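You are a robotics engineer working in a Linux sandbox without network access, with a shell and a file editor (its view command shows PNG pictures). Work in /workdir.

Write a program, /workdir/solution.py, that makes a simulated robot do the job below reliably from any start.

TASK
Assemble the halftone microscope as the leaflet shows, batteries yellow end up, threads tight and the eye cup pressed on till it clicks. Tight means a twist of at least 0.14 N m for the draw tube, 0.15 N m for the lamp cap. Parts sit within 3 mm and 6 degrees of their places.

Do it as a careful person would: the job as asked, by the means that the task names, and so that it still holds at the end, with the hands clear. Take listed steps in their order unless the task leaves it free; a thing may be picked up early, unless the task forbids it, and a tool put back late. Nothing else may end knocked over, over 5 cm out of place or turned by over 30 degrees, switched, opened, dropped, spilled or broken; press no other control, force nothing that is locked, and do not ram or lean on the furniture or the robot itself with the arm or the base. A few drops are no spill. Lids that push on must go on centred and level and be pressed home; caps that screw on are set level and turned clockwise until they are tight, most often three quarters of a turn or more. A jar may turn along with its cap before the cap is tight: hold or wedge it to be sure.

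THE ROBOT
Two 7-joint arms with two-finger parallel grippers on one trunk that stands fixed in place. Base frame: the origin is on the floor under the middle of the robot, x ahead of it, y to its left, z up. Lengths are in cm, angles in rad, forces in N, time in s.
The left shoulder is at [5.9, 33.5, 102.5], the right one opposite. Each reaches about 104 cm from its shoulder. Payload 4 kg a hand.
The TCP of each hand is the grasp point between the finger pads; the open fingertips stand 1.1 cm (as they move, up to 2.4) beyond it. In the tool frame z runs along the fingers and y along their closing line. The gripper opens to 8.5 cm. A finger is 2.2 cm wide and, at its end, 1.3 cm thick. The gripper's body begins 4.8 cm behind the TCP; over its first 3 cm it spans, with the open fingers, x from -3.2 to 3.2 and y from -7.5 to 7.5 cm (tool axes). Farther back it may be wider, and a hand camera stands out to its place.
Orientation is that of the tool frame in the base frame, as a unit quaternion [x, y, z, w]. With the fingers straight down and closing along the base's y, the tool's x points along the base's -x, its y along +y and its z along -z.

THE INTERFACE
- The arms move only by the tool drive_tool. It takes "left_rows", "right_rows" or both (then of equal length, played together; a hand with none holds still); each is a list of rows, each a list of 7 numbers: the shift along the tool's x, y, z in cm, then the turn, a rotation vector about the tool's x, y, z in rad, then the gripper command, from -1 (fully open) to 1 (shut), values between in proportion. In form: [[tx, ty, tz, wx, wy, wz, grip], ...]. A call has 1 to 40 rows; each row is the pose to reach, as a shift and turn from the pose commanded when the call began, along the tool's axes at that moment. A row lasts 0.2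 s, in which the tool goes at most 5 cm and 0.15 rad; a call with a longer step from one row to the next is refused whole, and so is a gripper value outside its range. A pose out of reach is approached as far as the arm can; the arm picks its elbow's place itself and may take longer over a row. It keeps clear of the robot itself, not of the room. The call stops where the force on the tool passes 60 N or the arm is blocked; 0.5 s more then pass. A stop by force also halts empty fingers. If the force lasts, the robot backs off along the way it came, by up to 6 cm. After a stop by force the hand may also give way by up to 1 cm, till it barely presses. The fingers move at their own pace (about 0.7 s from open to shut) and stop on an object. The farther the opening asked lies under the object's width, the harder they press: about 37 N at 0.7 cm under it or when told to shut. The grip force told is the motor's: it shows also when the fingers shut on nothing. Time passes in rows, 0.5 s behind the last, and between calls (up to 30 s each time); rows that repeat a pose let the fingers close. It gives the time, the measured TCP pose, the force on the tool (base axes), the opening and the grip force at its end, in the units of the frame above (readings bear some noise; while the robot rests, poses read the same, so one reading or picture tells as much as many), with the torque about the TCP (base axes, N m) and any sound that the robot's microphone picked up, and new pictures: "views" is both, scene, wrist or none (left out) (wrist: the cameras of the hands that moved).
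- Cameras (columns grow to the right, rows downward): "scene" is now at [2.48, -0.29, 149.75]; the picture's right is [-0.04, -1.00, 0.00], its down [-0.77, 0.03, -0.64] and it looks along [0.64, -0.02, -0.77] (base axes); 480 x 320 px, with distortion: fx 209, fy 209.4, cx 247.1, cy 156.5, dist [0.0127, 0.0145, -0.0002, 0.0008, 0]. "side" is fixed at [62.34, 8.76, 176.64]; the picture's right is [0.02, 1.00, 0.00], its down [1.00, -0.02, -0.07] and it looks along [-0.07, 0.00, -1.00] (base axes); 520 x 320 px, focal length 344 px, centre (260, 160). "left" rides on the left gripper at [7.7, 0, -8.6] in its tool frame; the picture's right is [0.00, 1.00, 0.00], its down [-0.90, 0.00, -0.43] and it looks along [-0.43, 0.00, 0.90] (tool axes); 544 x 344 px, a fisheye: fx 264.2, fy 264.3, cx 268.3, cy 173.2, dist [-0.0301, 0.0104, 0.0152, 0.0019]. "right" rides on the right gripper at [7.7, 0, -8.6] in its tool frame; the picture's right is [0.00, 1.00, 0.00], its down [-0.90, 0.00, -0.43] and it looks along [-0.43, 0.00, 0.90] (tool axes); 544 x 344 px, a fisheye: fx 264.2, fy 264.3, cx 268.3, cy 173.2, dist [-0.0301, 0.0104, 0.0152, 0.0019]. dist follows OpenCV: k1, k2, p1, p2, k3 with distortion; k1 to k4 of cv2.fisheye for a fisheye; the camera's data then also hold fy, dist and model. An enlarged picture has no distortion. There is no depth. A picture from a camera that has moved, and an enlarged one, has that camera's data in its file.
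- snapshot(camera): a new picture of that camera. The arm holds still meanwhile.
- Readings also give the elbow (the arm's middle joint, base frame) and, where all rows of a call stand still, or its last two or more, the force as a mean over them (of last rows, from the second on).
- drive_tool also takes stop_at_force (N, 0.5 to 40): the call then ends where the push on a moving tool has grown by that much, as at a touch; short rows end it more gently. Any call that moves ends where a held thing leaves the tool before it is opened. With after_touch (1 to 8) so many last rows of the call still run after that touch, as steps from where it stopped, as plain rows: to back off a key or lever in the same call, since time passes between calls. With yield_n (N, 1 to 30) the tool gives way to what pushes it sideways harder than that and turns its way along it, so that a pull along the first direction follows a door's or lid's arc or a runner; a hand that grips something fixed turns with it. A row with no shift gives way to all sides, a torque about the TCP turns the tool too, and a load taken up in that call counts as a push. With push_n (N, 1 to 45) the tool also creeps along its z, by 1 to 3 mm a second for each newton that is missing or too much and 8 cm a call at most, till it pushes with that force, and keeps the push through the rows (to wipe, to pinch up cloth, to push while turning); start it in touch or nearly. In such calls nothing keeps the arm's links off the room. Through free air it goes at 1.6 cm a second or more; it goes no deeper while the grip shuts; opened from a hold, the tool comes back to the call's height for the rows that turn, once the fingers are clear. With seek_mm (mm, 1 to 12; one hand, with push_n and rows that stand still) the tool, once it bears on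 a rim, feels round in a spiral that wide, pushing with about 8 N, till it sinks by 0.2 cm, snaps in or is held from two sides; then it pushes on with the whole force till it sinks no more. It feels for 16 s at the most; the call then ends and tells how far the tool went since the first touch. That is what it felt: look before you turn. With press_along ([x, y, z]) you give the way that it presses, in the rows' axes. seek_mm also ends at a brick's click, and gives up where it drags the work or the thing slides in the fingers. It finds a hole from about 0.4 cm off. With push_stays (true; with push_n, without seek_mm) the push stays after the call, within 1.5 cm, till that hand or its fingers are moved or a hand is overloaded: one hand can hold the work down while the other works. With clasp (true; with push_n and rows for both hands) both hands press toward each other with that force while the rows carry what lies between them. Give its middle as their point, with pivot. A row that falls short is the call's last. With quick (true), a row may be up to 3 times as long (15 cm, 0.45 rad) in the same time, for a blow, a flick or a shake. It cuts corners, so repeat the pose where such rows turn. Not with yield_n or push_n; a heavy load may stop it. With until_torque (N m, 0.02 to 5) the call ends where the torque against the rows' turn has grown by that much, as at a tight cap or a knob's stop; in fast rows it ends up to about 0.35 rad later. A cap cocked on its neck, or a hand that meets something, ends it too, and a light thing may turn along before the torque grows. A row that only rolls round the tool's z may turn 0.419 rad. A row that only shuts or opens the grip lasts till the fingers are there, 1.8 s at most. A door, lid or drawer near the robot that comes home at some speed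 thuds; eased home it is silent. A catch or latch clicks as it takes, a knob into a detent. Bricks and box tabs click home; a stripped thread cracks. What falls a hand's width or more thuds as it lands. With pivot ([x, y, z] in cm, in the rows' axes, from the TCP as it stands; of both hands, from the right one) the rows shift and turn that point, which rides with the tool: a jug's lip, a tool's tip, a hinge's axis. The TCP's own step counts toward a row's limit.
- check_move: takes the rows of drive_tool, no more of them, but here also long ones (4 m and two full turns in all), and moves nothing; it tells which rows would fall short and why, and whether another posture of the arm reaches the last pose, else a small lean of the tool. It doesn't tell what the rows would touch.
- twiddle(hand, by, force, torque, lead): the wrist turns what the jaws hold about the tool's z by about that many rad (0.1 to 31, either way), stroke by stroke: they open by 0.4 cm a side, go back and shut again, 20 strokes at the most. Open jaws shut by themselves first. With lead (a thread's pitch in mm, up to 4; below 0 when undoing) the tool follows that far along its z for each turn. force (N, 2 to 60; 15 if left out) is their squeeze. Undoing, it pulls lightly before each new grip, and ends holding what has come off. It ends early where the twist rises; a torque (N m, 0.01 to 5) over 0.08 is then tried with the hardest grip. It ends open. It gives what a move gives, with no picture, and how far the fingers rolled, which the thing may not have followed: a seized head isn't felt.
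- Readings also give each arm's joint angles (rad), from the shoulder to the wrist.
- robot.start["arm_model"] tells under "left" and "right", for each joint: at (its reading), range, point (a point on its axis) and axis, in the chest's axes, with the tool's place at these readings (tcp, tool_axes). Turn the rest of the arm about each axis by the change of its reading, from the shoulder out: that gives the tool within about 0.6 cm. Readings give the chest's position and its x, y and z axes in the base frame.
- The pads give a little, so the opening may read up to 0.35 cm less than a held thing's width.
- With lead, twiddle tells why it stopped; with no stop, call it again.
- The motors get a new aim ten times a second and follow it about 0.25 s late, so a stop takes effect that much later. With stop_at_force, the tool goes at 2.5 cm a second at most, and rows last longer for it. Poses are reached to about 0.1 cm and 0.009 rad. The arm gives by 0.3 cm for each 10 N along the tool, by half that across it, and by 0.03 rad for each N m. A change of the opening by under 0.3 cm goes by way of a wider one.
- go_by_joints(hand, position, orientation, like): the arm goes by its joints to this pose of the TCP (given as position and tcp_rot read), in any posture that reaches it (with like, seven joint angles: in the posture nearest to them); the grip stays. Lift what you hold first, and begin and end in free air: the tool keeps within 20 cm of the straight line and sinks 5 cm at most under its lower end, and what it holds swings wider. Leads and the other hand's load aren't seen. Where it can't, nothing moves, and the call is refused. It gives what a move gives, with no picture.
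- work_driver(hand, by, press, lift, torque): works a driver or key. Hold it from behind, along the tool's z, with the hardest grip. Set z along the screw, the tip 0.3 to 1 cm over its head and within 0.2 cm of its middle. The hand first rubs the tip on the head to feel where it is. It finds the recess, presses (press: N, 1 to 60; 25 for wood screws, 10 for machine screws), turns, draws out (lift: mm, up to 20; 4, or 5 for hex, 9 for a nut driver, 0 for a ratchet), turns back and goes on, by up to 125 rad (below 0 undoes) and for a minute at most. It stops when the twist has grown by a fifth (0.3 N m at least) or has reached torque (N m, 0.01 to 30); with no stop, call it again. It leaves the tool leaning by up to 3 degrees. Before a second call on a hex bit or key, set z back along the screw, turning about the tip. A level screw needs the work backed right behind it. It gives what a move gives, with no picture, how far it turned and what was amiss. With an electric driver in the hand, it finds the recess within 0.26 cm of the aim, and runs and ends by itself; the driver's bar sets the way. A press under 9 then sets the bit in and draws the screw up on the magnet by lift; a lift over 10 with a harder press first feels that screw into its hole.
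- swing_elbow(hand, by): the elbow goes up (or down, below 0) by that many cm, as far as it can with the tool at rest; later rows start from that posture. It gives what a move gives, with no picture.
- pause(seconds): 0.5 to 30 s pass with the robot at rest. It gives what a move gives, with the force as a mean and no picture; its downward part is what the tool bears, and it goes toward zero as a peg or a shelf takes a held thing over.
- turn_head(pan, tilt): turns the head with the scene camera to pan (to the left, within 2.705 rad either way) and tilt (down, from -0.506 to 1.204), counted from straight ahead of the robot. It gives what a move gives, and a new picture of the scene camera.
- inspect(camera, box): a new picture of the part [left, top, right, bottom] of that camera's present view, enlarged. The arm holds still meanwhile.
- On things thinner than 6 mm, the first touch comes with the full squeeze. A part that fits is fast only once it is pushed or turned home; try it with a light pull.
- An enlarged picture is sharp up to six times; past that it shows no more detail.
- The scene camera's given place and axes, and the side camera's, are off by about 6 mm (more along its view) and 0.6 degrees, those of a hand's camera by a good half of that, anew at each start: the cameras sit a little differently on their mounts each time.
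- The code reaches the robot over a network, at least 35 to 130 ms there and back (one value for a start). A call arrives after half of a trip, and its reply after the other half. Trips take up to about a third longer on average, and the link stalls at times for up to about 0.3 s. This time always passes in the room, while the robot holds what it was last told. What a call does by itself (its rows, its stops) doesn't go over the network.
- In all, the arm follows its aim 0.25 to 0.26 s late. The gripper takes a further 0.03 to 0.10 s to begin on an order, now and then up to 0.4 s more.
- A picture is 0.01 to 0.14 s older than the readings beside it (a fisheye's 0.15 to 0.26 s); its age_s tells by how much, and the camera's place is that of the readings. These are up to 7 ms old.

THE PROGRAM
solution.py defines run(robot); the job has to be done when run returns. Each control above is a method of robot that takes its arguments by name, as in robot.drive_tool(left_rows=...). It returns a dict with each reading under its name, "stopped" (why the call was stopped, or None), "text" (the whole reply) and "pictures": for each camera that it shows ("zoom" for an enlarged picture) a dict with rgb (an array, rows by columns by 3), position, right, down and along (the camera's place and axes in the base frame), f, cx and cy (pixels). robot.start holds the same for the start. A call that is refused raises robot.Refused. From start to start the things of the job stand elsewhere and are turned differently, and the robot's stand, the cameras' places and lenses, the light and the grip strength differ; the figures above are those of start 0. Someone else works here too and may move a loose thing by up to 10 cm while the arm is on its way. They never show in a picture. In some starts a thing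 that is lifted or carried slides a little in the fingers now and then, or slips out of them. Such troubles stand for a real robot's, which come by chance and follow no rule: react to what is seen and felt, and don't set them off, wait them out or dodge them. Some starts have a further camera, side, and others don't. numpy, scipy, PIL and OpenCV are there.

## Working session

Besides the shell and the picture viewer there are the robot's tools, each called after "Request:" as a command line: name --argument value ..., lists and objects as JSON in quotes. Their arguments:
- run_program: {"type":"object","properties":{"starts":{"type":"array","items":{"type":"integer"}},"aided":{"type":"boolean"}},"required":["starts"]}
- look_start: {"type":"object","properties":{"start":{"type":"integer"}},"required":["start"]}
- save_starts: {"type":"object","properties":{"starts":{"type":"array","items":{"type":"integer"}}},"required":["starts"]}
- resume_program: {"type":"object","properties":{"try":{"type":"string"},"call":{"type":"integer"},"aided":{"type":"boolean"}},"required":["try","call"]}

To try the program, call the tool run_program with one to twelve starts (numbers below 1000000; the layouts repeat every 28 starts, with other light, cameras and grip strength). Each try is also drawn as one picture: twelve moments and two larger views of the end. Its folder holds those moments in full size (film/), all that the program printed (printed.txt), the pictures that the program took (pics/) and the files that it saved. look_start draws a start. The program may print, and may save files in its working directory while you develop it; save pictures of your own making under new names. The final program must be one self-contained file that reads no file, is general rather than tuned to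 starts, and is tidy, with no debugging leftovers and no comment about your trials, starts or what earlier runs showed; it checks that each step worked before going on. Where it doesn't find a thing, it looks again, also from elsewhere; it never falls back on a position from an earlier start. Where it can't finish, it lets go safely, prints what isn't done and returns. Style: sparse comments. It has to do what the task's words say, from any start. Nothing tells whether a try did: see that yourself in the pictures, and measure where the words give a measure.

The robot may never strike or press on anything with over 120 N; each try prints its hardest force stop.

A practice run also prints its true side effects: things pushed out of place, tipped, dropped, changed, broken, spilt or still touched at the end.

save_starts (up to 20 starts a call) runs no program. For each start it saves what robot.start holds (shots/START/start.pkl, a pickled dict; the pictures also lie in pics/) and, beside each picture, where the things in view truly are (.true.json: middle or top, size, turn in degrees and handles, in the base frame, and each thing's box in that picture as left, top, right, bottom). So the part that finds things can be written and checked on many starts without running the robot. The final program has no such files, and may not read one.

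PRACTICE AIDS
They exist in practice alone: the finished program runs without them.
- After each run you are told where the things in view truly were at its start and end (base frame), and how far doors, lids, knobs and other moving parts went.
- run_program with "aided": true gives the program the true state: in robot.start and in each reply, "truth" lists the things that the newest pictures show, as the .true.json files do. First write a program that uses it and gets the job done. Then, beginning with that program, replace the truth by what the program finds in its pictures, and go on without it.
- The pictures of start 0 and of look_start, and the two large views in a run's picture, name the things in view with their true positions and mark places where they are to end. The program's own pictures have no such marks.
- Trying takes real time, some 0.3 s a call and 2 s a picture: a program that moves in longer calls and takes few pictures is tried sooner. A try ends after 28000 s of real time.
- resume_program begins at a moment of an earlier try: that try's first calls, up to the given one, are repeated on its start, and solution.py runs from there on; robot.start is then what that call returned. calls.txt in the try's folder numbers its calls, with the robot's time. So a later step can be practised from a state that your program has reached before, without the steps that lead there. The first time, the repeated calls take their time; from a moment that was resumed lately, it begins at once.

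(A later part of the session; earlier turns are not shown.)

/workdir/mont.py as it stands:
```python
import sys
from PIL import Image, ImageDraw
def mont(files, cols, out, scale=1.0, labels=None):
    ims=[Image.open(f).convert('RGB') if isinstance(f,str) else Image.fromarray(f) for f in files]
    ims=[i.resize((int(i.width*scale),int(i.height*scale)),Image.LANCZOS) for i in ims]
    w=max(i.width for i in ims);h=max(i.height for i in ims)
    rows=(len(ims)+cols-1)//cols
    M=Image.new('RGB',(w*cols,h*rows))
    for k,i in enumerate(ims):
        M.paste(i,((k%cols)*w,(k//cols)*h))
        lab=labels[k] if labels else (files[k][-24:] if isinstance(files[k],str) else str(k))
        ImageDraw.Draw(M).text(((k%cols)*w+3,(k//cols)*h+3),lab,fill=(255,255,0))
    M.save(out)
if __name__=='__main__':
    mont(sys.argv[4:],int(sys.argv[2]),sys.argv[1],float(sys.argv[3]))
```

```bash
cd /workdir && cat src/50_job.py; cat dev/dbg.py; cat dev/env.py
```

```text
# ---------------------------------------------------------------- the job

ALL_ROUND = (0.4, 0.8, 24), (0.4, 0.25, 17), (1.8, 0.5, 22), (3.1, 0.4, 24), (1.0, 0.3, 30), (4.6, 0.5, 20)
TWO_SIDES = (0.4, 0.55, 25), (1.5, 0.55, 25)
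FROM_ABOVE = (0.4, 0.2, 20), (2.6, 0.2, 20)
ASLANT = (0.4, 0.75, 22), (1.8, 0.65, 22)


class Job:
    def __init__(self, robot):
        readings = dict(robot.start)
        self.hands = [Hand(robot, side, readings) for side in ("left", "right")]
        self.room, self.builder, self.surveys = Room(), None, 0

    def travel(self, hand, goal):
        for other in self.hands:
            if other is not hand:
                self.park(other)
        hand.move(*route(self.room, hand, goal))

    def park(self, hand):
        if np.linalg.norm(hand.pose.p - hand.rest.p) > 2:
            hand.move(*route(self.room, hand, hand.rest))

    def look(self, hand, point, span, wishes, screens=()):
        views = []
        for pose in viewpoints(self.room, hand, point, wishes, screens):
            self.travel(hand, pose)
            views.append(hand.picture(point, span))
        if len(views) < 2:
            raise Trouble(f"the {hand.side} hand cannot get a good look")
        return views

    # Finding things

    def survey(self):
        """Pictures the whole table, from other places each time, and finds everything on it."""
        room, views = self.room, []
        jitter = np.random.default_rng(self.surveys).uniform(-4, 4, 2) * (self.surveys > 0)
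        self.surveys += 1
        for hand in self.hands:
            hand.set_opening(FULL_OPENING)
            across = hand.shoulder[1] + hand.sign * np.array([13, -2, -17, -32])
            for x, y, pitch in [(57, y, 0.3) for y in across] + [(75, y, 0.5) for y in across[::-1]]:
                point = room.on_table(np.array([x, y]) + jitter, 1)
                for pose in viewpoints(room, hand, point, [(0.4, pitch, 41)], ()):
                    self.travel(hand, pose)
                    views.append(hand.picture(point, (24, 17)))
        room.map_out(views)
        if not room.stand:
            raise Trouble("the stand is not in view")
        self.builder = min(self.hands, key=lambda hand: apart(hand.shoulder, room.stand.p))
        self.measure_stand()
        if room.board:
            lens = next((hand.lens for hand in self.hands if not hand.lens.known), None)
            room.board, _ = refine([view for view in views if apart(view.camera.p, room.board.p) < 45], BOARD,
                                   Pose(room.on_table(room.board.p), room.board.R), SLIDING,
                                   (0.8, 0.6, 0.45, 0.3, 0.2, 0.15), lens)
        room.find_parts()

    def measure_stand(self):
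        """Finds the stand's exact pose; the first time, also the builder's camera mount and the table's height."""
        room, lens = self.room, self.builder.lens
        middle = room.stand.to_base(np.array([(BARREL_X + LAMP_X) / 2, 0, 8.5]))
        if lens.known:
            views = self.look(self.builder, middle, 7, ALL_ROUND[::2])
            guesses = [Pose(room.stand.p, turn(yaw * UP) @ room.stand.R) for yaw in np.arange(-0.12, 0.13, 0.03)]
            _, pose = search(views, room.stand_shape, guesses, 2.0, [0.0], 160)[0]
            pose, met = refine(views, room.stand_shape, pose, SLIDING)
        else:
            views = self.look(self.builder, middle, 6.5, ALL_ROUND)
            pose, met = calibrate(views, room.stand_shape, room.stand, STAND.members[1:], LEVEL)
        if met < 0.35:
            room.stand = None
            lens.mount = lens.mount if lens.known else Pose(np.zeros(3))
            raise Trouble("the stand is not where it was")
        room.stand, room.table, lens.play = pose, pose.p[2], 0.08

    def locate(self, part):
        """Finds the part's exact pose, and gives the close views of it."""
        room = self.room
        for _ in range(4):
            if not part.pose:
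                break
            spot = part.pose.p
            hand = min(self.hands, key=lambda hand: max(apart(spot, hand.shoulder), 69) + 0.1 * (hand is not self.builder))
            self.learn_mount(hand)
            views = self.look(hand, spot, 5, TWO_SIDES, room.obstacles(spot))
            seen = room.identify(views, part.shape, spot)
            was_sure = room.forget(spot, part.shape) > SURE + 0.1
            if seen.score > SURE:
                pose = room.at_rest(views, seen.shape, seen.pose)
                room.confirm(seen.shape, pose)
                if seen.shape is part.shape:
                    part.pose = pose
                    return views
            elif was_sure:
                break
            room.assign()
        room.stand = None
        raise Trouble(f"the {part.name} is not found")

    def learn_mount(self, hand):
        """Calibrates the helper's camera on a part that is within its easy reach."""
        room = self.room
        if hand.lens.known:
            return
        part = min((part for part in room.loose if part.pose),
                   key=lambda part: apart(part.pose.p, hand.shoulder) + 8 * ("black" in part.shape.paints))
        views = self.look(hand, part.pose.p, 5, ALL_ROUND, room.obstacles(part.pose.p))
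        seen = room.identify(views[::2], part.shape, part.pose.p)
        pose, _ = calibrate(views, seen.shape, seen.pose, [(seen.shape, np.zeros(3))], FREE)
        pose = room.at_rest(views, seen.shape, pose)
        pose, met = refine(views, seen.shape, pose, SLIDING if abs(pose.axis[2]) > 0.999 else FREE, lens=hand.lens)
        if met < 0.4:
            hand.lens.mount, room.stand = Pose(np.zeros(3)), None
            raise Trouble(f"the {part.name} is not where it was")
        hand.lens.play = 0.1

    # Handling

    def take(self, hand, hold, tool, views):
        room, part = self.room, hold.part
        self.learn_mount(hand)
        hand.set_opening(hold.width + SPARE)
        self.travel(hand, tool.shifted(-HOVER * tool.axis))
        view = hand.picture(part.pose.p, 4)
        score, pose = search([view], part.shape, [part.pose], 1.5, [0.0], 60)[0]
        if score < 0.25 or apart(pose.p, part.pose.p) > 0.4:
            raise Trouble(f"the {part.name} has been moved")
        pose = room.at_rest(views + [view], part.shape, part.pose)
        tilt = swing(part.pose.axis, pose.axis)
        tool = Pose(pose.p + tilt @ (tool.p - part.pose.p), tilt @ tool.R)
        hand.move(tool.shifted((1 - HOVER) * tool.axis))
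        hand.shift(tool.p - hand.pose.p, 0.5, stop_at_force=5)
        if np.linalg.norm(tool.p - hand.pose.p) > 0.45:
            raise Trouble(f"the fingers met something on the way to the {part.name}")
        hand.set_opening(0)
        if not hand.grips(hold.width):
            hand.set_opening(hold.width + SPARE)
            raise Trouble(f"the fingers missed the {part.name}")
        held = hand.pose.inverse() * pose
        hand.hold = Hold(part, Pose(held.p * [1, 0, 1], swing(UP, held.axis * [1, 0, 1])), hold.width)
        room.forget(pose.p)
        part.pose = None
        hand.move(tool.shifted(-HOVER * tool.axis), stride=1.5)

    def check_hold(self, hand):
        """Looks at how the part sits in the fingers; tells whether it has shifted."""
        hold = hand.hold
        if not hand.grips(hold.width):
            raise Trouble(f"the {hold.part.name} has left the fingers")
        view = hand.picture((hand.pose * hold.pose).p, 3.5)
        tool, shape = view.tool, hold.part.shape
        pose, met = refine([view], shape, tool * hold.pose, np.array([1, 1e-3, 1, 1e-3, 0.3, 1e-3]), axes=tool.R)
        seen = tool.inverse() * pose
        self.debug_hold(hand, view, seen, met)

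    def release(self, hand):
        hand.set_opening(hand.opening + SPARE)
        hand.hold = None
        hand.move(hand.pose.shifted(-HOVER * hand.pose.axis), stride=1.5)

    def put_down(self, hand):
        """Sets the held part down within the builder's reach."""
        room, hold, part = self.room, hand.hold, hand.hold.part
        spots = room.free_spots(part.shape.radius, (hand.pose * hold.pose).p, self.builder.shoulder)
        found = next(filter(None, (landing(room, hand, hold, spots, axes) for axes in resting_axes(self.builder))), None)
        if not found:
            raise Trouble(f"there is no place for the {part.name}")
        tool = found[1]
        self.travel(hand, tool.shifted(-(HOVER - 1) * tool.axis))
        self.check_hold(hand)
        hand.move(tool.shifted(1.2 * UP), stride=1.0)
        hand.shift(-2.0 * UP, 0.2, stop_at_force=3)
        if not hand.grips(hold.width):
            raise Trouble(f"the {part.name} has left the fingers")
        part.pose = hand.pose * hand.hold.pose
        room.confirm(part.shape, part.pose)
        self.release(hand)

    def fetch(self, part):
        """Gets the part into the builder's fingers, gripped straight from above."""
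        for _ in range(4):
            views = self.locate(part)
            hold = make_hold(part)
            if pick := tool_for(self.room, self.builder, hold, part.pose):
                return self.take(self.builder, hold, pick[1], views)
            hand, hold, tool = plan_transfer(self.room, self.hands, self.builder, part)
            self.take(hand, hold, tool, views)
            self.put_down(hand)
        raise Trouble(f"the {part.name} does not come to stand within reach")

    # Assembling

    def on_column(self, part, height):
        return self.room.stand.to_base(np.array([part.column, 0, height]))

    def over_mouth(self, part, gap, twist):
        """The builder's pose that has its part upright and that far over the mouth."""
        held, middle = self.builder.hold.pose, self.on_column(part, part.mouth + gap + part.shape.height / 2)
        axes = tool_axes(self.builder.yaw(middle, twist))
        axes = swing(axes @ held.axis, UP) @ axes
        return Pose(middle - axes @ held.p, axes)

    def insert(self, part):
        """Sets the held part into or onto its mouth, and lets go of it there."""
        room, hand = self.room, self.builder
        found = tool_for(room, hand, hand.hold, Pose(self.on_column(part, part.mouth + part.shape.height / 2)), 4)
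        if not found:
            raise Trouble("the stand is out of reach")
        twist = hand.twist_and_lean(found[1])[0]
        self.travel(hand, self.over_mouth(part, 4, twist))
        view = hand.picture(room.stand.to_base(np.array([(BARREL_X + LAMP_X) / 2, 0, 8.0])), 7)
        pose, met = refine([view], room.stand_shape, room.stand, SLIDING)
        self.debug_stand(view, pose, met)
        self.check_hold(hand)
        goal = self.over_mouth(part, 0.5, twist)
        hand.move(goal, stride=1.0)
        hand.settle(goal)
        depth = min(part.mouth - part.seat + part.shape.height / 2, part.shape.height - part.hold)
        stopped = hand.shift(-(0.5 + depth + 0.3) * UP, 0.15, stop_at_force=3)
        self.debug_sunk(part, 'touch')
        reply = hand.stay(4, push_n=12 if part.joint == "click" else 3)
        self.debug_sunk(part, 'pushed')
        if part.joint == "thread":
            self.screw(part)
        self.release(hand)

    def screw(self, part):
        hand, width = self.builder, self.builder.hold.width
        axis = self.on_column(part, 0)
        for stroke in range(9):
            hand.set_opening(width + SPARE)
            goal = Pose(np.r_[axis[:2], hand.pose.p[2]], tool_axes(hand.yaw(axis, 3 + 2.55 * hand.sign)))
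            hand.move(goal)
            hand.settle(goal)
            hand.set_opening(0)
            for _ in range(3):
                if hand.drive([[0, 0, 0, 0, 0, 0.2 * k, 1] for k in range(1, 9)], push_n=5, until_torque=0.16)["stopped"]:
                    return self.tighten(part)
        raise Trouble(f"the {part.name} does not get tight")

    def tighten(self, part):
        hand = self.builder
        self.debug_torque('stop')
        for _ in range(6):
            hand.drive([[0, 0, 0, 0, 0, 0.015 * k, 1] for k in range(1, 3)])
            self.debug_torque('more')

    def check_seat(self, part):
        room, shape = self.room, part.shape
        top = part.seat + shape.height / 2
        views = self.look(self.builder, self.on_column(part, max(part.seat, part.mouth - 1)), 5,
                          FROM_ABOVE if top < part.mouth else ASLANT)
        self.debug_seat(part, views)

    def install(self, part):
        room = self.room
        if not room.stand:
            self.survey()
        self.fetch(part)
        self.insert(part)
        self.check_seat(part)
        room.loose.remove(part)
        room.stand_shape = room.stand_shape.with_part(part.shape, part.home)

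    def recover(self):
        """Gets the hands empty and into free air."""
        for hand in self.hands:
            if hand.hold and not hand.grips(hand.hold.width):
                hand.hold = None
            if clearance(self.room, self.room.obstacles(), hand.pose, hand.opening, hand.hold) < 2.5:
                hand.shift(-5 * hand.pose.axis, stop_at_force=10)
            if hand.hold:
                self.put_down(hand)

    def run(self):
        for hand in sorted(self.hands, key=lambda hand: -abs(hand.pose.p[1])):
            hand.unwind()
        for part in list(self.room.loose):
            for _ in range(4):
                try:
                    self.recover()
                    self.install(part)
                    break
                except Trouble as trouble:
                    print(f"{part.name}: {trouble}")
            else:
                print("Not done:", ", ".join(part.name for part in self.room.loose))
                break
        for hand in self.hands:
            self.park(hand)


def run(robot):
    Job(robot).run()


import pickle, time
np.set_printoptions(precision=2, suppress=True, linewidth=200)
DBG = dict(T={}, t0=time.time(), shots=[], job=None, views=[])
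def extra(r):
    return [l for l in r['text'].split('\n') if l and not l.startswith(('left_','right_','time_s','chest','head','left joints','right joints'))]
def now(): return '%4.0f' % DBG['job'].hands[0].readings['time_s']
def log(*a): print(now(), *a)
def note(r):
    new = {}
    for t in r.get('truth') or []: new.setdefault(t['name'].replace('lamp battery', 'battery'), []).append(t)
    DBG['T'].update(new); DBG['last'] = new
def tname(part): return 'battery' if 'battery' in part.name else part.name
def true_near(name, p, last=True):
    ts = (DBG['last'] if last else DBG['T']).get(name, [])
    return min(ts, key=lambda t: np.linalg.norm(np.array(t['centre']) - p)) if ts else None
def terr(name, pose, dz=0):
    t = true_near(name, pose.p)
    return 'no truth' if not t else 'err %s tilt %d/%.0f' % (pose.p + dz * UP - t['centre'], t['tilt'], np.degrees(angle_between(pose.axis, UP)))
def keep(tag, views, things):
    for v in views:
        im = (255 * (v.rgb / 255.) ** 0.7).astype(np.uint8)
        for sh, po in things:
            _, px, _ = v.outline(sh, po)
            q = np.rint(px[v.inside(px)]).astype(int); im[q[:, 1], q[:, 0]] = (0, 255, 0)
        DBG['shots'].append(tag); cv2.imwrite('fit_%03d_%s.jpg' % (len(DBG['shots']), tag.replace(' ', '_')), im[..., ::-1])
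def dump(tag, views, **more):
    DBG['views'].append(dict(tag=tag, truth=DBG['last'], views=[dict(jpg=cv2.imencode('.png', v.rgb)[1], told=(v.told.p, v.told.R), f=v.f, centre=v.centre,
        mount=(v.lens.mount.p, v.lens.mount.R), offset=v.lens.offset, cloth=v.lens.cloth, play=v.lens.play, side='left' if v.lens is DBG['job'].hands[0].lens else 'right') for v in views], **more))
def wrap(cls, name):
    def deco(f):
        old = getattr(cls, name)
        setattr(cls, name, lambda self, *a, **k: f(old, self, *a, **k))
    return deco
@wrap(Hand, 'call')
def _(old, self, control, **a):
    r = old(self, control, **a)
    ex = [e for e in extra(r) if 'changed by as much' not in e]
    if ex: log('   !', self.side, control, [e[:200] for e in ex], r.get(self.side + '_joint angles') if 'reach' in r['text'] else '')
    return r
class Spy:
    def __init__(self, robot): self._r = robot
    def __getattr__(self, n): return getattr(self._r, n)
    def inspect(self, **a):
        r = self._r.inspect(**a); note(r); return r
@wrap(Room, 'map_out')
def _(old, self, views):
    old(self, views); dump('survey', views)
    log('map', len(views), 'stand', self.stand and self.stand.p, 'board', self.board and self.board.p, 'leaflet', self.leaflet and self.leaflet.p)
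@wrap(Room, 'find_parts')
def _(old, self):
    old(self)
    sc = lambda p: [s.score for s in self.sightings if s.pose is p.pose][0]
    log('parts', ' '.join('%s(%.0f,%.0f %.2f)' % (p.name[:5], *p.pose.p[:2], sc(p)) if p.pose else p.name + ' MISSING' for p in self.loose))
@wrap(Room, 'identify')
def _(old, self, views, shape, spot):
    s = old(self, views, shape, spot)
    if s.score < 0.45 or s.shape is not shape: log('identify', spot, '%.2f' % s.score, s.shape is shape); keep('identify', views, [(s.shape, s.pose)])
    return s
@wrap(Job, 'measure_stand')
def _(old, self):
    old(self); log('stand', self.room.stand.p, terr('microscope stand', self.room.stand, 5.8), self.builder.lens.mount.p)
@wrap(Job, 'learn_mount')
def _(old, self, hand):
    k = hand.lens.known; old(self, hand)
    if not k: log('mount', hand.side, hand.lens.mount.p, rotvec(hand.lens.mount.R) * 1000)
@wrap(Job, 'locate')
def _(old, self, part):
    v = old(self, part); log(part.name, 'at', part.pose.p, terr(tname(part), part.pose)); return v
@wrap(Job, 'take')
def _(old, self, hand, hold, tool, views):
    old(self, hand, hold, tool, views); h = hand.hold
    log('  took', hand.side, 'slant %.2f' % angle_between(hold.pose.axis, -UP), 'plan', hold.pose.p, 'held', h.pose.p, h.pose.axis, 'w %.2f/%.2f' % (hand.opening, h.width), hand.read('finger_force'))
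def _hold(self, hand, view, seen, met):
    h = hand.hold
    log('  hold', seen.p - h.pose.p, seen.axis - h.pose.axis, 'met %.2f' % met, 'prior', terr(tname(h.part), hand.pose * h.pose))
    dump('hold', [view], part=h.part.name, held=(h.pose.p, h.pose.R), tcp=(hand.pose.p, hand.pose.R), width=hand.opening)
Job.debug_hold = _hold
def _stand(self, view, pose, met):
    log('  stand check', pose.p - self.room.stand.p, 'met %.2f' % met, terr('microscope stand', self.room.stand, 5.8))
    dump('stand', [view], stand=(self.room.stand.p, self.room.stand.R), n=9 - len(self.room.loose))
Job.debug_stand = _stand
def _sunk(self, part, tag):
    h = self.builder
    log('  ', tag, (h.pose * h.hold.pose).p - part.shape.height / 2 * UP - self.on_column(part, part.mouth), 'F', h.read('ft_force'))
Job.debug_sunk = _sunk
def _torque(self, tag):
    h = self.builder; T = []
    for k in range(4): h.stay(); T.append(h.read('torque')[2])
    log('  ', tag, 'twist %.3f' % h.twist_and_lean(h.pose)[0], 'z %.2f' % h.pose.p[2], np.array(T))
Job.debug_torque = _torque
def _seat(self, part, views):
    log('  seat', terr(tname(part), Pose(self.on_column(part, part.seat))))
    dump('seat', views, part=part.name, stand=(self.room.stand.p, self.room.stand.R), n=9 - len(self.room.loose))
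Job.debug_seat = _seat
def run(robot):
    job = DBG['job'] = Job(Spy(robot)); note(robot.start)
    try: job.run()
    finally:
        pickle.dump(DBG['views'], open('views.pkl', 'wb')); print('real %.0f s cpu %.0f' % (time.time() - DBG['t0'], time.process_time()))
import glob,pickle,sys,time
sys.path[:0]=['/workdir']
from mont import mont
for _f in sorted(glob.glob('/workdir/src/*.py')): exec(compile(open(_f).read(),_f,'exec'))
np.set_printoptions(precision=3, suppress=True, linewidth=160)
def draw(v,things,zoom=1,gamma=0.7,step=0.08,crop=None):
    im=(255*(v.rgb/255.)**gamma).astype(np.uint8)
    im=cv2.resize(im,None,fx=zoom,fy=zoom,interpolation=cv2.INTER_CUBIC)
    for sh,po in things:
        _,px,_=v.outline(sh,po)
        for u in px[v.inside(px)]:
            q=np.rint((u+0.5)*zoom-0.5).astype(int); im[q[1],q[0]]=(0,255,0) 
    if crop:
        c=np.rint(v.project(things[0][1].p)*zoom).astype(int); im=np.pad(im,((crop,crop),(crop,crop),(0,0)))
        c=np.clip(c,0,np.array(im.shape[1::-1])-2*crop); im=im[c[1]:c[1]+2*crop,c[0]:c[0]+2*crop]
    return np.ascontiguousarray(im)
def fit_outline(sets,shape,iters=5,reach=0.08):
    """sets: (view, pose); prints where each corner's circle is found"""
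    for j,(r,z) in enumerate(shape.outline):
        if r==0: continue
        x=np.array([r,z])
        for it in range(iters):
            A=[];B=[];W=[]
            for v,po in sets:
                out=heading(np.linspace(0,6.283,120,endpoint=False)); keep=shape.seen(r*out+z*UP,po.to_own(v.camera.p)); out=out[keep]
                if not len(out): continue
                P=x[0]*out+x[1]*UP; pr=lambda Q:v.project(po.to_base(Q)); px=pr(P)
                n=unit(pr(P+1e-3*np.cross(UP,out))-px)[:,::-1]*[1,-1]; sc=v.scale(po.p)
                f,c=v.nearest_edges(px,n,reach*sc*(1 if it<2 else 0.6))
                A.append(np.c_[((pr(P+1e-3*out)-px)*n).sum(1),((pr(P+1e-3*UP)-px)*n).sum(1)]*1e3/sc);B.append(f/sc);W.append(c)
            if not A: break
            A=np.concatenate(A);B=np.concatenate(B);W=np.concatenate(W); w=W/(1+(B/0.025)**2)
            x=x+np.linalg.solve(A.T@(A*w[:,None])+0.5*np.eye(2),A.T@(w*B))
        else: print('  %.3f %.3f -> %.3f %.3f  n %d met %.2f'%(r,z+shape.height/2,x[0],x[1]+shape.height/2,len(W),(W*np.exp(-(B/0.02)**2)).mean()))
import json
def loadv(path,lens):
    d=json.load(open(path.replace('.png','.json'))); d['rgb']=cv2.imread(path)[...,::-1].copy(); return View(d,lens)
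def bundle(views,things,free_f=False,rounds=6):
    """poses, mount and every corner free"""
    lens=views[0].lens; n=len(things); f0=[v.f for v in views]
    outl=[sh.outline.copy() for sh,_ in things]; sizes=[o.size for o in outl]
    x=np.r_[lens.mount.p,rotvec(lens.mount.R),0,np.concatenate([p.p for _,p in things]),np.concatenate([o.ravel() for o in outl])]; x0=x.copy()
    def un(x):
        lens.mount=Pose(x[:3],turn(x[3:6]))
        for v,f in zip(views,f0): v.f=f*(1+x[6])
        return x[7:7+3*n].reshape(n,3),[o.reshape(-1,2) for o in np.split(x[7+3*n:],np.cumsum(sizes)[:-1])]
    out0=heading(np.linspace(0,6.283,60,endpoint=False))
    for it in range(rounds):
        P,O=un(x); obs=[]
        for v in views:
            for k,(sh,_) in enumerate(things):
                J=[];U=[]
                for j,(r,z) in enumerate(sh.outline):
                    o=out0[sh.seen(r*out0+z*UP,v.camera.p-P[k])]
                    if r>0: J+=[j]*len(o); U.append(o)
                J=np.array(J);U=np.concatenate(U); X=P[k]+O[k][J,:1]*U+O[k][J,1:]*UP; px=v.project(X); sc=v.scale(P[k])
                nn=unit(v.project(X+1e-3*np.cross(UP,U))-px)[:,::-1]*[1,-1]
                f,c=v.nearest_edges(px,nn,max(2,0.05*sc)); obs.append((v,k,J,U,px+f[:,None]*nn,nn,np.sqrt(c)))
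        def res(x):
            P,O=un(x)
            return np.r_[np.concatenate([((v.project(P[k]+O[k][J,:1]*U+O[k][J,1:]*UP)-u)*nn).sum(1)*w for v,k,J,U,u,nn,w in obs]),(x-x0)[7+3*n:]/0.05,x[6]*(10 if free_f else 1e6),x[:3]/0.3]
        x=least_squares(res,x,loss='cauchy',f_scale=0.7,x_scale='jac',max_nfev=12).x; r=res(x)
    P,O=un(x); print('mount',x[:3],x[3:6]*1000,'f',x[6],'med',np.median(abs(r[r!=0]))); print(P)
    return P,O
DATA={int(p.split('start')[1].split('/')[0]):p for p in glob.glob('/workdir/runs/01[78]_start*/data.pkl')}
NAME={'lamp battery':'battery'}
def load(s):
    d=pickle.load(open(DATA[s],'rb')); lens={k:Lens() for k in ('left','right')}; V=[]
    for e in d['D']:
        v=View(e['pic'],lens[e['side']]); v.tag,v.side,v.P,v.tcp=e['tag'],e['side'],e['P'],Pose(e['p'],e['R']); V.append(v)
    for k in lens: lens[k].offset=np.mean([(v.told*CAMERA.inverse()).p-v.tcp.p for v in V if v.side==k],axis=0)
    T=[]
    for t in d['T']:
        t=dict(t); t['name']=NAME.get(t['name'],t['name']); t['centre']=np.array(t['centre'])
        if not any(u['name']==t['name'] and np.linalg.norm(u['centre']-t['centre'])<1 for u in T): T.append(t)
    return V,T,lens
def sheet(ims,cols,out,w=None):
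    h=max(i.shape[0] for i in ims); W=max(i.shape[1] for i in ims)
    ims=[np.pad(i if i.ndim==3 else np.dstack([i]*3),((0,h-i.shape[0]),(0,W-i.shape[1]),(0,0))) for i in ims]
    ims+=[np.zeros_like(ims[0])]*(-len(ims)%cols)
    im=np.vstack([np.hstack(ims[k:k+cols]) for k in range(0,len(ims),cols)])
    if w: im=cv2.resize(im,None,fx=w/im.shape[1],fy=w/im.shape[1],interpolation=cv2.INTER_AREA)
    cv2.imwrite(out,im[...,::-1])
def loadc(s):
    """calibrated views, and the things with their fitted poses"""
    V,T,L=load(s); r=pickle.load(open('/workdir/dev/fits2.pkl','rb'))[s]
    L['right'].mount=Pose(*r['mount']); L['left'].mount=Pose(*r['lmount'])
    for t in r['things']:
        t['pose']=Pose(t['p'],t['R']); t['views']=[v for v in V if v.tag.endswith(t['name']) and np.linalg.norm(v.P-t['true'])<0.5]
    return V,T,L,r

SHAPES={'objective lens':LENS,'spacer ring':SPACER,'scale ring':SCALE,'draw tube':DRAW_TUBE,'eyepiece':EYEPIECE,'eye cup':EYE_CUP,'battery':BATTERY,'lamp cap':LAMP_CAP}
def true_board(T):
    bd=[t for t in T if 'board' in t['name']][0]; return Pose(np.r_[bd['centre'][:2],74.],turn(UP*np.radians(bd['yaw']+90)))
def true_stand(T):
    st=[t for t in T if 'stand' in t['name']][0]; return Pose(np.r_[st['centre'][:2],74.],turn(UP*np.radians(st['yaw'])))
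def loadr(s):
    V,T,L=load(s); c=pickle.load(open('/workdir/dev/cal%d.pkl'%s,'rb'))
    for k,l in L.items(): l.mount=Pose(*c['L'][k][:2]); l.cloth=c['L'][k][2]
    L['right'].play=0.08; L['left'].play=0.2
    r=Room(); r.log=[]; r.stand=Pose(*c['stand']); r.board=Pose(*c['board']); r.leaflet=Pose(*c['leaflet']); r.inland=c['inland']; r.table=r.stand.p[2]
    r.chart=Chart([v for v in V if v.tag=='survey'],r.table+1.2)
    return V,T,L,r

def undump(path):
    out=[]
    for e in pickle.load(open(path,'rb')):
        L={}; vs=[]
        for d in e['views']:
            l=L.setdefault(d['side'],Lens(Pose(*d['mount']),d['offset'],d['cloth'],d['play']))
            R=d['told'][1]
            v=View(dict(rgb=cv2.imdecode(d['jpg'],1),right=R[:,0],down=R[:,1],along=R[:,2],position=d['told'][0],f=d['f'],cx=d['centre'][0]+.5,cy=d['centre'][1]+.5),l); v.side=d['side']; vs.append(v)
        e['views']=vs; e['L']=L; out.append(e)
    return out
def gam(v,g=0.7): return (255*(v.rgb/255.)**g).astype(np.uint8)
```

```bash
cd /workdir && ls runs | tail -8 && cut -c1-200 runs/020_start8/printed.txt | head -190
```

```text
019_start1
019_start13
019_start18
019_start4
019_start8
020_start0
020_start1
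020_start8
  68 map 16 stand [ 62.56 -30.29  74.  ] board [58.38  7.14 74.  ] leaflet [86.86 11.23 84.19]
 110 stand [ 62.29 -30.35  74.01] err [0.09 0.05 0.01] tilt 0/0 [ 0.12  0.24 -0.14]
 110 parts objec(52,-6 0.69) space(50,-26 0.74) scale(68,-12 0.77) draw (55,20 0.61) eyepi(61,-28 0.38) eye c(61,-19 0.82) first(63,-6 0.40) secon(48,-18 0.54) lamp (48,19 0.61)
 154 objective lens at [51.88 -6.04 75.61] err [0.08 0.06 0.01] tilt 0/0
 168   took right slant 0.00 plan [0.  0.  2.4] held [-0.01 -0.    2.21] [ 0. -0. -1.] w 2.39/2.40 21.4
 172   stand check [ 0.02 -0.02  0.  ] met 0.64 err [0.09 0.05 0.01] tilt 0/0
 173   hold [0.03 0.   0.05] [-0.01  0.    0.  ] met 0.83 prior err [ 0.01 -0.08  0.02] tilt 0/0
 179    touch [ 0.07  0.   -0.15] F [0.2, 0.4, 0.6]
 181    pushed [ 0.07  0.01 -0.15] F [-1.1, -2.5, 3.8]
 190   seat err [ 0.08  0.13 -3.39] tilt 17/0
 200 spacer ring at [ 50.1  -26.01  74.71] err [ 0.   -0.01  0.01] tilt 0/0
 214   took right slant 0.00 plan [0.  0.  2.4] held [-0.16  0.    2.32] [ 0. -0. -1.] w 2.35/2.40 21.6
 218   stand check [ 0.01 -0.    0.  ] met 0.59 err [0.09 0.05 0.01] tilt 0/0
 219   hold [0.01 0.   0.03] [-0.  0. -0.] met 0.73 prior err [ 0.03 -0.07 -0.04] tilt 0/0
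 223    touch [ 0.04 -0.09 -0.62] F [-0.4, 0.2, 0.4]
 224    pushed [ 0.05 -0.08 -0.62] F [-0.4, 0.1, 3.3]
 234   seat err [0.08 0.03 0.01] tilt 0/0
 244 scale ring at [ 67.41 -12.49  74.71] err [0.01 0.01 0.01] tilt 0/0
 256   took right slant 0.00 plan [0.  0.  2.4] held [-0.01  0.    2.45] [-0.  0. -1.] w 2.38/2.40 21.9
 260   stand check [ 0.02  0.02 -0.  ] met 0.66 err [0.09 0.05 0.01] tilt 0/0
 261   hold [-0.02  0.    0.05] [-0.01  0.    0.  ] met 0.83 prior err [ 0.01  0.02 -0.01] tilt 0/0
 268    touch [-0.06 -0.08 -0.74] F [0.3, 0.0, 1.0]
 270    pushed [-0.04 -0.08 -0.75] F [-0.5, -0.2, 2.8]
 280   seat err [0.08 0.03 0.01] tilt 0/0
 306 mount left [-0.23  0.03 -0.26] [-2.79 -8.31 -1.69]
 329 draw tube at [55.4  20.41 77.31] err [0.1  0.01 0.01] tilt 0/0
 345   took left slant 0.00 plan [0.   0.   2.56] held [0.07 0.   2.47] [-0. -0. -1.] w 3.08/3.04 21.6
 348   hold [ 0.1  -0.   -0.11] [-0.01 -0.    0.  ] met 0.71 prior err [ 0.06  0.04 -0.02] tilt 0/0
 369 draw tube at [53.88 10.62 77.31] err [0.08 0.02 0.01] tilt 0/0
 384   took right slant 0.00 plan [0.   0.   2.56] held [-0.07  0.    2.41] [-0.  0. -1.] w 3.02/3.04 21.5
 389   stand check [-0.   -0.02  0.  ] met 0.52 err [0.09 0.05 0.01] tilt 0/0
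 390   hold [0.11 0.   0.13] [-0.03 -0.    0.  ] met 0.49 prior err [0.01 0.   0.39] tilt 0/0
 400    touch [-0.03 -0.05  0.09] F [-0.5, -0.2, -0.5]
 401    pushed [-0.02 -0.04  0.09] F [-2.5, -1.4, 1.4]
 509    ! right drive_tool ['stopped in row 7 (right hand): the torque grew by the amount asked; the commanded pose is now the measured one'] 
 512    stop twist 3.235 z 85.99 [-0.21 -0.2  -0.15 -0.2 ]
 516    more twist 3.257 z 85.99 [0.2  0.21 0.17 0.22]
 521    more twist 3.284 z 85.99 [0.17 0.17 0.1  0.15]
 525    more twist 3.312 z 85.97 [0.2  0.24 0.23 0.22]
 529    more twist 3.344 z 85.97 [0.21 0.21 0.2  0.24]
 534    more twist 3.376 z 85.98 [0.24 0.26 0.2  0.19]
 538    more twist 3.404 z 85.97 [0.24 0.26 0.18 0.21]
 553   seat err [-0.02  0.23 -0.09] tilt 0/0
 562 identify [ 60.69 -28.41  77.23] 0.26 False
 574 eyepiece at [ 59.02 -12.71  75.43] err [ 0.02 -0.01  0.03] tilt 90/90
 605   took right slant 1.00 plan [ 1.5  -0.    3.09] held [1.36 0.   3.24] [-0.84  0.   -0.54] w 2.85/2.88 22.3
 612   hold [-0.01  0.    0.07] [ 0. -0. -0.] met 0.67 prior err [0.02 0.04 0.03] tilt 1/0
 626 eyepiece at [55.58 -2.68 76.91] err [0.08 0.02 0.01] tilt 0/0
 641   took right slant 0.00 plan [0.   0.   2.67] held [ 0.14 -0.    2.76] [-0. -0. -1.] w 2.84/2.88 21.9
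 645   stand check [ 0.08 -0.12 -0.  ] met 0.58 err [-0.01  0.15  0.01] tilt 0/0
 646   hold [-0.03  0.    0.03] [-0.  0.  0.] met 0.79 prior err [ 0.06 -0.06 -0.03] tilt 1/0
 652    touch [0.03 0.06 0.03] F [-0.5, -0.8, 0.5]
 654    pushed [ 0.13  0.05 -0.  ] F [-1.0, -0.9, 3.5]
 664   seat err [-0.02  0.23  0.01] tilt 0/0
 673 eye cup at [ 61.41 -19.17  75.01] err [0.11 0.03 0.01] tilt 0/0
 687   took right slant 0.00 plan [0.   0.   2.17] held [ 0.03 -0.    2.19] [ 0. -0. -1.] w 3.89/3.92 22.0
 690   stand check [ 0.09 -0.16 -0.  ] met 0.58 err [-0.01  0.15  0.01] tilt 0/0
 692   hold [-0.01  0.    0.02] [0. 0. 0.] met 0.75 prior err [ 0.02 -0.01 -0.04] tilt 0/0
 701    touch [-0.1   0.12 -0.07] F [-1.5, 0.0, 0.6]
 703    pushed [-0.12  0.18 -0.56] F [-3.2, 0.7, 8.1]
 714   seat err [ 0.18 -0.17 -0.29] tilt 20/0
 723 first battery at [63.38 -6.38 77.41] err [0.08 0.02 0.01] tilt 0/0
 738   took right slant 0.00 plan [0.   0.   3.43] held [ 0.05 -0.    3.6 ] [ 0.  0. -1.] w 1.39/1.44 21.1
 741   stand check [ 0.08 -0.11  0.  ] met 0.48 err [-0.01  0.15  0.01] tilt 0/0
 743   hold [ 0.01 -0.    0.19] [0.01 0.   0.  ] met 0.80 prior err [0.02 0.02 0.17] tilt 1/0
 751    touch [ 0.03 -0.07 -3.69] F [0.5, 0.6, 0.3]
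 753    pushed [ 0.03 -0.07 -3.69] F [-1.6, -0.1, 3.4]
 762   seat err [0.01 0.03 0.01] tilt 0/0
 772 second battery at [ 48.44 -17.98  76.51] err [0.04 0.02 0.01] tilt 0/0
 785   took right slant 0.00 plan [0.   0.   3.43] held [ 0.1  -0.    3.58] [-0.  0. -1.] w 1.39/1.44 21.1
 788   stand check [ 0.08 -0.09  0.  ] met 0.47 err [-0.01  0.15  0.01] tilt 0/0
 789   hold [-0.04 -0.    0.06] [-0.01  0.    0.  ] met 0.80 prior err [-0.02 -0.06 -0.09] tilt 0/0
 796    touch [-0.04 -0.05 -1.64] F [1.0, 0.4, -0.1]
 797    pushed [-0.03 -0.04 -1.92] F [3.0, -1.1, 0.4]
 808   seat err [-0.09  0.03  0.01] tilt 0/0
 820 lamp cap at [47.65 18.7  75.96] err [ 0.05 -0.    0.06] tilt 0/0
 833   took right slant 0.00 plan [0.   0.   2.31] held [-0.1  -0.    2.22] [-0.  0. -1.] w 2.97/3.04 21.5
 839   stand check [ 0.08 -0.11  0.  ] met 0.41 err [-0.01  0.15  0.01] tilt 0/0
 841   hold [-0.05  0.    0.12] [ 0.  0. -0.] met 0.77 prior err [ 0.   -0.03 -0.01] tilt 0/0
 851    touch [ 0.01 -0.04 -0.37] F [0.1, -0.8, 0.1]
 852    pushed [ 0.01 -0.04 -0.37] F [-1.2, -1.4, 3.9]
 970    ! right drive_tool ['heard: thud'] 
 975    ! right drive_tool ['stopped in row 3 (right hand): the torque grew by the amount asked; the commanded pose is now the measured one'] 
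 979    stop twist 4.122 z 88.18 [-0.03 -0.08  0.01 -0.01]
 983    more twist 4.145 z 88.18 [0.16 0.17 0.14 0.14]
 987    more twist 4.175 z 88.18 [0.15 0.14 0.19 0.13]
 991    more twist 4.210 z 88.18 [0.16 0.11 0.16 0.13]
 996    more twist 4.237 z 88.18 [0.14 0.19 0.17 0.13]
1000    more twist 4.270 z 88.20 [0.2  0.2  0.13 0.17]
1004    more twist 4.295 z 88.19 [0.17 0.13 0.18 0.2 ]
1022   seat err [ 0.01 -0.07  0.01] tilt 0/0
real 933 s cpu 136
```

```bash
cd /workdir && cat dev/b3.py; cat dev/lay.py; python dev/lay.py 2>&1 | cut -c1-260 | head -40
```

```text
exec(open('/workdir/dev/env.py').read())
ims=[]
for s in (8,1):
    for e in undump('/workdir/runs/020_start%d/views.pkl'%s):
        if e['tag']=='seat': ims+=[cv2.resize(gam(v),(300,300)) for v in e['views']]
sheet(ims,6,'/workdir/v/a.png')
ims=[]
for s in (8,):
    for e in undump('/workdir/runs/020_start%d/views.pkl'%s):
        if e['tag']=='hold':
            v=e['views'][0]; ims+=[cv2.resize(draw(v,[(SHAPES[e['part'].split()[-1] if 'battery' in e['part'] else e['part']],v.tool*Pose(*e['held']))]),(440,440),interpolation=cv2.INTER_AREA)]
sheet(ims,4,'/workdir/v/b.png')
import json,glob,sys
for s in sorted(int(p.split('/')[1]) for p in glob.glob('shots/*')):
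    T={}
    for f in glob.glob('shots/%d/pics/*.true.json'%s):
        for t in json.load(open(f))['things']: T[(t['name'],tuple(t['centre']))]=t
    sh={'microscope stand':'ST','microscope parts board':'BD','objective lens':'len','spacer ring':'spa','scale ring':'sca','draw tube':'drw','eyepiece':'eyp','eye cup':'cup','lamp battery':'bat','lamp cap':'cap'}
    o=list(sh)
    print(s,' '.join('%s(%.0f,%.0f%s)'%(sh.get(t['name'],t['name']),*t['centre'][:2],(' y%d'%t['yaw'] if t['name'].startswith('micro') else '')+(' T%d'%t['tilt'] if t['tilt'] else '')) for t in sorted(T.values(),key=lambda t:o.index(t['name']) if t['name'] in o else 99)))
0 ST(68,-23 y-13) BD(63,15 y-89) len(52,13 T35) spa(53,30 T32) sca(61,6) drw(76,7 T16) eyp(64,11) cup(55,-9) bat(77,30) bat(66,33) cap(63,-4)
1 ST(58,-15 y92) BD(62,18 y-92) len(73,10 T38) spa(53,14) sca(78,23) drw(55,6) eyp(80,17) cup(66,37) bat(63,20) bat(70,-9) cap(77,6)
2 ST(58,-14 y79) BD(57,15 y-93) len(68,-9) spa(61,-4) sca(48,30) drw(70,8 T16) eyp(55,21) cup(68,-19) bat(74,25) bat(52,2) cap(59,-26) leaflet(92,10)
3 ST(69,-24 y-81) BD(69,14 y-90) len(71,13) spa(68,-13) sca(59,-3) drw(58,34) eyp(82,12) cup(65,-2 T18) bat(64,28) bat(69,24) cap(72,39)
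4 ST(60,-42 y50) BD(59,-1 y-90) len(49,-18) spa(58,-23) sca(55,7) drw(77,-31) eyp(63,-18) cup(48,4 T23) bat(72,-6) bat(71,-25) cap(47,-13 T22)
5 ST(62,-42 y158) len(57,23) spa(66,-28) sca(77,-24) drw(77,9) eyp(78,-4) cup(69,15 T24) bat(53,15) bat(62,-14) cap(56,-25)
6 ST(63,-28 y-112) BD(59,9 y-90) len(50,25) spa(70,-11) sca(56,-4) drw(59,26) eyp(74,10) cup(63,-14) bat(52,-14) bat(72,20) cap(50,17)
7 ST(65,-13 y69) BD(57,13 y-87) len(69,36) spa(74,0) sca(55,31) drw(75,26) eyp(56,14) cup(69,18 T17) bat(51,-1) bat(52,20) cap(48,-16)
8 ST(62,-30 y-174) BD(58,6 y-82) len(52,-6) spa(50,-26) sca(67,-12) drw(55,20) eyp(59,-13 T90) cup(61,-19) bat(48,-18) bat(63,-6) cap(48,19)
9 ST(64,-39 y40) len(79,12) spa(64,-26) sca(53,-9 T38) drw(56,-25) eyp(55,22) cup(57,2) bat(60,10) bat(74,-14) cap(54,17)
10 ST(68,-22 y58) BD(60,12 y-87) len(66,-8) spa(54,-8) sca(57,5) drw(80,1) eyp(72,16) cup(70,28 T18) bat(55,-14) bat(77,-5) cap(56,-1)
11 ST(59,-9 y177) BD(59,16 y-87) len(56,23) spa(58,-22) sca(48,36) drw(47,4 T16) eyp(74,25) cup(75,18) bat(73,6) bat(69,-11) cap(54,7)
12 ST(61,-37 y-9) BD(64,4 y-89) len(57,14) spa(54,21) sca(61,-11) drw(79,18) eyp(76,6) cup(63,-26) bat(61,-16) bat(64,18) cap(71,-27)
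13 ST(61,-28 y104) BD(63,8 y-91) len(58,3) spa(63,-16) sca(63,-6) drw(73,-24) eyp(52,28 T90) cup(78,0) bat(65,24) bat(63,4) cap(76,22)
14 ST(67,-29 y13) BD(59,9 y-90) len(75,-5) spa(55,-23) sca(57,20) drw(65,-14) eyp(74,10 T90) cup(51,31) bat(66,-7) bat(60,28) cap(49,-24)
15 ST(74,-26 y-121) BD(69,9 y-90) len(59,22) spa(62,-14) sca(78,-8) drw(82,12) eyp(66,20) cup(60,-3) bat(75,26) bat(63,5) cap(60,10)
16 ST(63,-35 y-93) BD(59,-1 y-90) len(56,16) spa(54,-40) sca(48,-24) drw(69,15 T16) eyp(61,-15) cup(70,-18 T16) bat(56,-18) bat(59,-7) cap(51,-14)
17 ST(58,-30 y103) BD(70,5 y-92) len(68,-25) spa(73,-13) sca(63,-6) drw(60,1) eyp(66,20) cup(67,2) bat(69,13) bat(73,-30) cap(62,11)
18 ST(64,-26 y4) BD(64,4 y-90) len(58,11) spa(76,-20) sca(77,3) drw(74,27) eyp(52,4) cup(63,-13) bat(52,-2) bat(67,22 T90) cap(78,-4)
19 ST(67,-28 y152) BD(69,16 y-93) len(62,27) spa(68,12) sca(75,-11) drw(70,20) eyp(57,9) cup(62,-14) bat(60,0) bat(66,2) cap(85,30)
28 ST(68,-23 y-13) BD(63,15 y-89) len(52,13 T35) spa(53,30 T32) sca(61,6) drw(76,7 T16) eyp(64,11) cup(55,-9) bat(77,30) bat(66,33) cap(63,-4)
29 ST(58,-15 y92) BD(62,18 y-92) len(73,10 T38) spa(53,14) sca(78,23) drw(55,6) eyp(80,17) cup(66,37) bat(63,20) bat(70,-9) cap(77,6)
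30 ST(58,-14 y79) BD(57,15 y-93) len(68,-9) spa(61,-4) sca(48,30) drw(70,8 T16) eyp(55,21) cup(68,-19) bat(74,25) bat(52,2) cap(59,-26)
56 ST(68,-23 y-13) BD(63,15 y-89) len(52,13 T35) spa(53,30 T32) sca(61,6) drw(76,7 T16) eyp(64,11) cup(55,-9) bat(77,30) bat(66,33) cap(63,-4)
57 ST(58,-15 y92) BD(62,18 y-92) len(73,10 T38) spa(53,14) sca(78,23) drw(55,6) eyp(80,17) cup(66,37) bat(63,20) bat(70,-9) cap(77,6)
```

```bash
cd /workdir && grep -n -i "snap\|heard" runs/020_start0/calls.txt | head -5 | cut -c1-400; grep -n "twist\|stop \|heard\|touch\|pushed" runs/020_start0/printed.txt | cut -c1-150 | head -60; head -c 1200 runs/020_start0/calls.txt; ls runs/020_start0 | head -20
```

```text
8: 165    touch [ 0.03  0.02 -0.14] F [-0.3, -0.1, -0.3]
9: 166    pushed [ 0.04  0.02 -0.14] F [-2.6, -0.5, 3.2]
19: 294    touch [-0.02 -0.04 -0.75] F [-0.2, 0.0, 0.5]
20: 296    pushed [-0.   -0.02 -0.75] F [-0.9, -1.3, 3.2]
26: 344    touch [-0.02  0.01 -0.64] F [0.7, -0.1, 0.6]
27: 346    pushed [-0.01  0.01 -0.64] F [-0.8, 0.5, 3.0]
36: 436    touch [-0.04 -0.01 -0.29] F [-0.2, 0.2, 0.0]
37: 438    pushed [-0.04 -0.01 -0.29] F [0.6, -0.5, 3.8]
39: 547    stop twist 3.220 z 85.82 [-0.18 -0.19 -0.18 -0.22]
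40: 552    more twist 3.242 z 85.81 [0.19 0.2  0.15 0.19]
41: 556    more twist 3.270 z 85.81 [0.24 0.19 0.19 0.18]
42: 560    more twist 3.298 z 85.81 [0.22 0.21 0.2  0.16]
43: 564    more twist 3.326 z 85.80 [0.19 0.21 0.26 0.21]
44: 568    more twist 3.360 z 85.80 [0.22 0.25 0.2  0.2 ]
45: 573    more twist 3.387 z 85.79 [0.27 0.2  0.18 0.22]
54: 670    touch [-0.02 -0.01 -1.96] F [0.0, 0.2, 0.7]
55: 671    pushed [-0.02 -0.   -1.97] F [0.0, 0.2, 2.4]
61: 720    touch [-0.06 -0.05 -0.29] F [0.1, 0.3, -0.2]
62: 722    ! right drive_tool ['heard: snap'] 
63: 722    pushed [-0.02 -0.06 -0.85] F [-1.6, 0.0, 11.3]
72: 814    touch [ 0.   -0.05 -3.33] F [0.5, 0.4, 0.6]
73: 815    pushed [ 0.06 -0.02 -3.35] F [-1.1, 0.3, 2.9]
82: 909    touch [ 0.02 -0.02 -3.42] F [-0.3, -0.2, 1.0]
83: 910    pushed [ 0.02 -0.03 -3.42] F [-1.1, -1.0, 3.8]
89: 953    touch [ 0.02 -0.01 -0.39] F [0.0, -2.1, -0.6]
90: 954    pushed [ 0.02  0.   -0.39] F [-2.7, -3.0, 3.7]
92:1068    stop twist 3.841 z 88.29 [-0.03 -0.05 -0.05 -0.04]
93:1072    more twist 3.864 z 88.29 [0.19 0.13 0.16 0.17]
94:1076    more twist 3.894 z 88.29 [0.17 0.15 0.17 0.15]
95:1081    more twist 3.923 z 88.29 [0.16 0.19 0.16 0.17]
96:1085    more twist 3.954 z 88.29 [0.18 0.13 0.17 0.18]
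97:1089    more twist 3.985 z 88.29 [0.18 0.19 0.19 0.2 ]
98:1094    more twist 4.012 z 88.29 [0.21 0.16 0.18 0.18]
1 2.3 s go_by_joints
2 4.8 s go_by_joints
3 5.6 s drive_tool
4 7.6 s drive_tool
5 8.4 s drive_tool
6 8.5 s inspect
7 10.1 s drive_tool
8 10.9 s drive_tool
9 11.0 s inspect
10 12.7 s drive_tool
11 13.5 s drive_tool
12 13.6 s inspect
13 15.2 s drive_tool
14 16.0 s drive_tool
15 16.1 s inspect
16 17.8 s drive_tool
17 18.6 s drive_tool
18 18.7 s inspect
19 20.4 s drive_tool
20 21.2 s drive_tool
21 21.3 s inspect
22 23.0 s drive_tool
23 23.8 s drive_tool
24 23.9 s inspect
25 25.7 s drive_tool
26 26.6 s drive_tool
27 26.8 s inspect
28 27.7 s drive_tool
29 30.5 s drive_tool
30 32.5 s drive_tool
31 33.4 s drive_tool
32 33.4 s inspect
33 35.8 s drive_tool
34 37.4 s drive_tool
35 37.5 s inspect
36 39.1 s drive_tool
37 40.0 s drive_tool
38 40.0 s inspect
39 41.7 s drive_tool
40 42.5 s drive_tool
41 42.6 s inspect
42 44.2 s drive_tool
43 45.0 s drive_tool
44 45.1 s inspect
45 46.7 s drive_tool
46 47.5 s drive_tool
47 47.6 s inspect
48 49.3 s drive_tool
49 50.1 s drive_tool
50 50.1 s inspect
51 51.8 s drive_tool
52 52.6 s drive_tool
53 52.7 s inspect
54 74.3 s drive_tool
55 75.1 s drive_tool
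56 75.2 s inspect
57 77.3 s drive_tool
58 78.1 s drive_tool
59 78.2 s inspect
60 80.1 s drive_tool
61 80calls.txt
film
film.png
pics
printed.txt
solution.py
views.pkl
```

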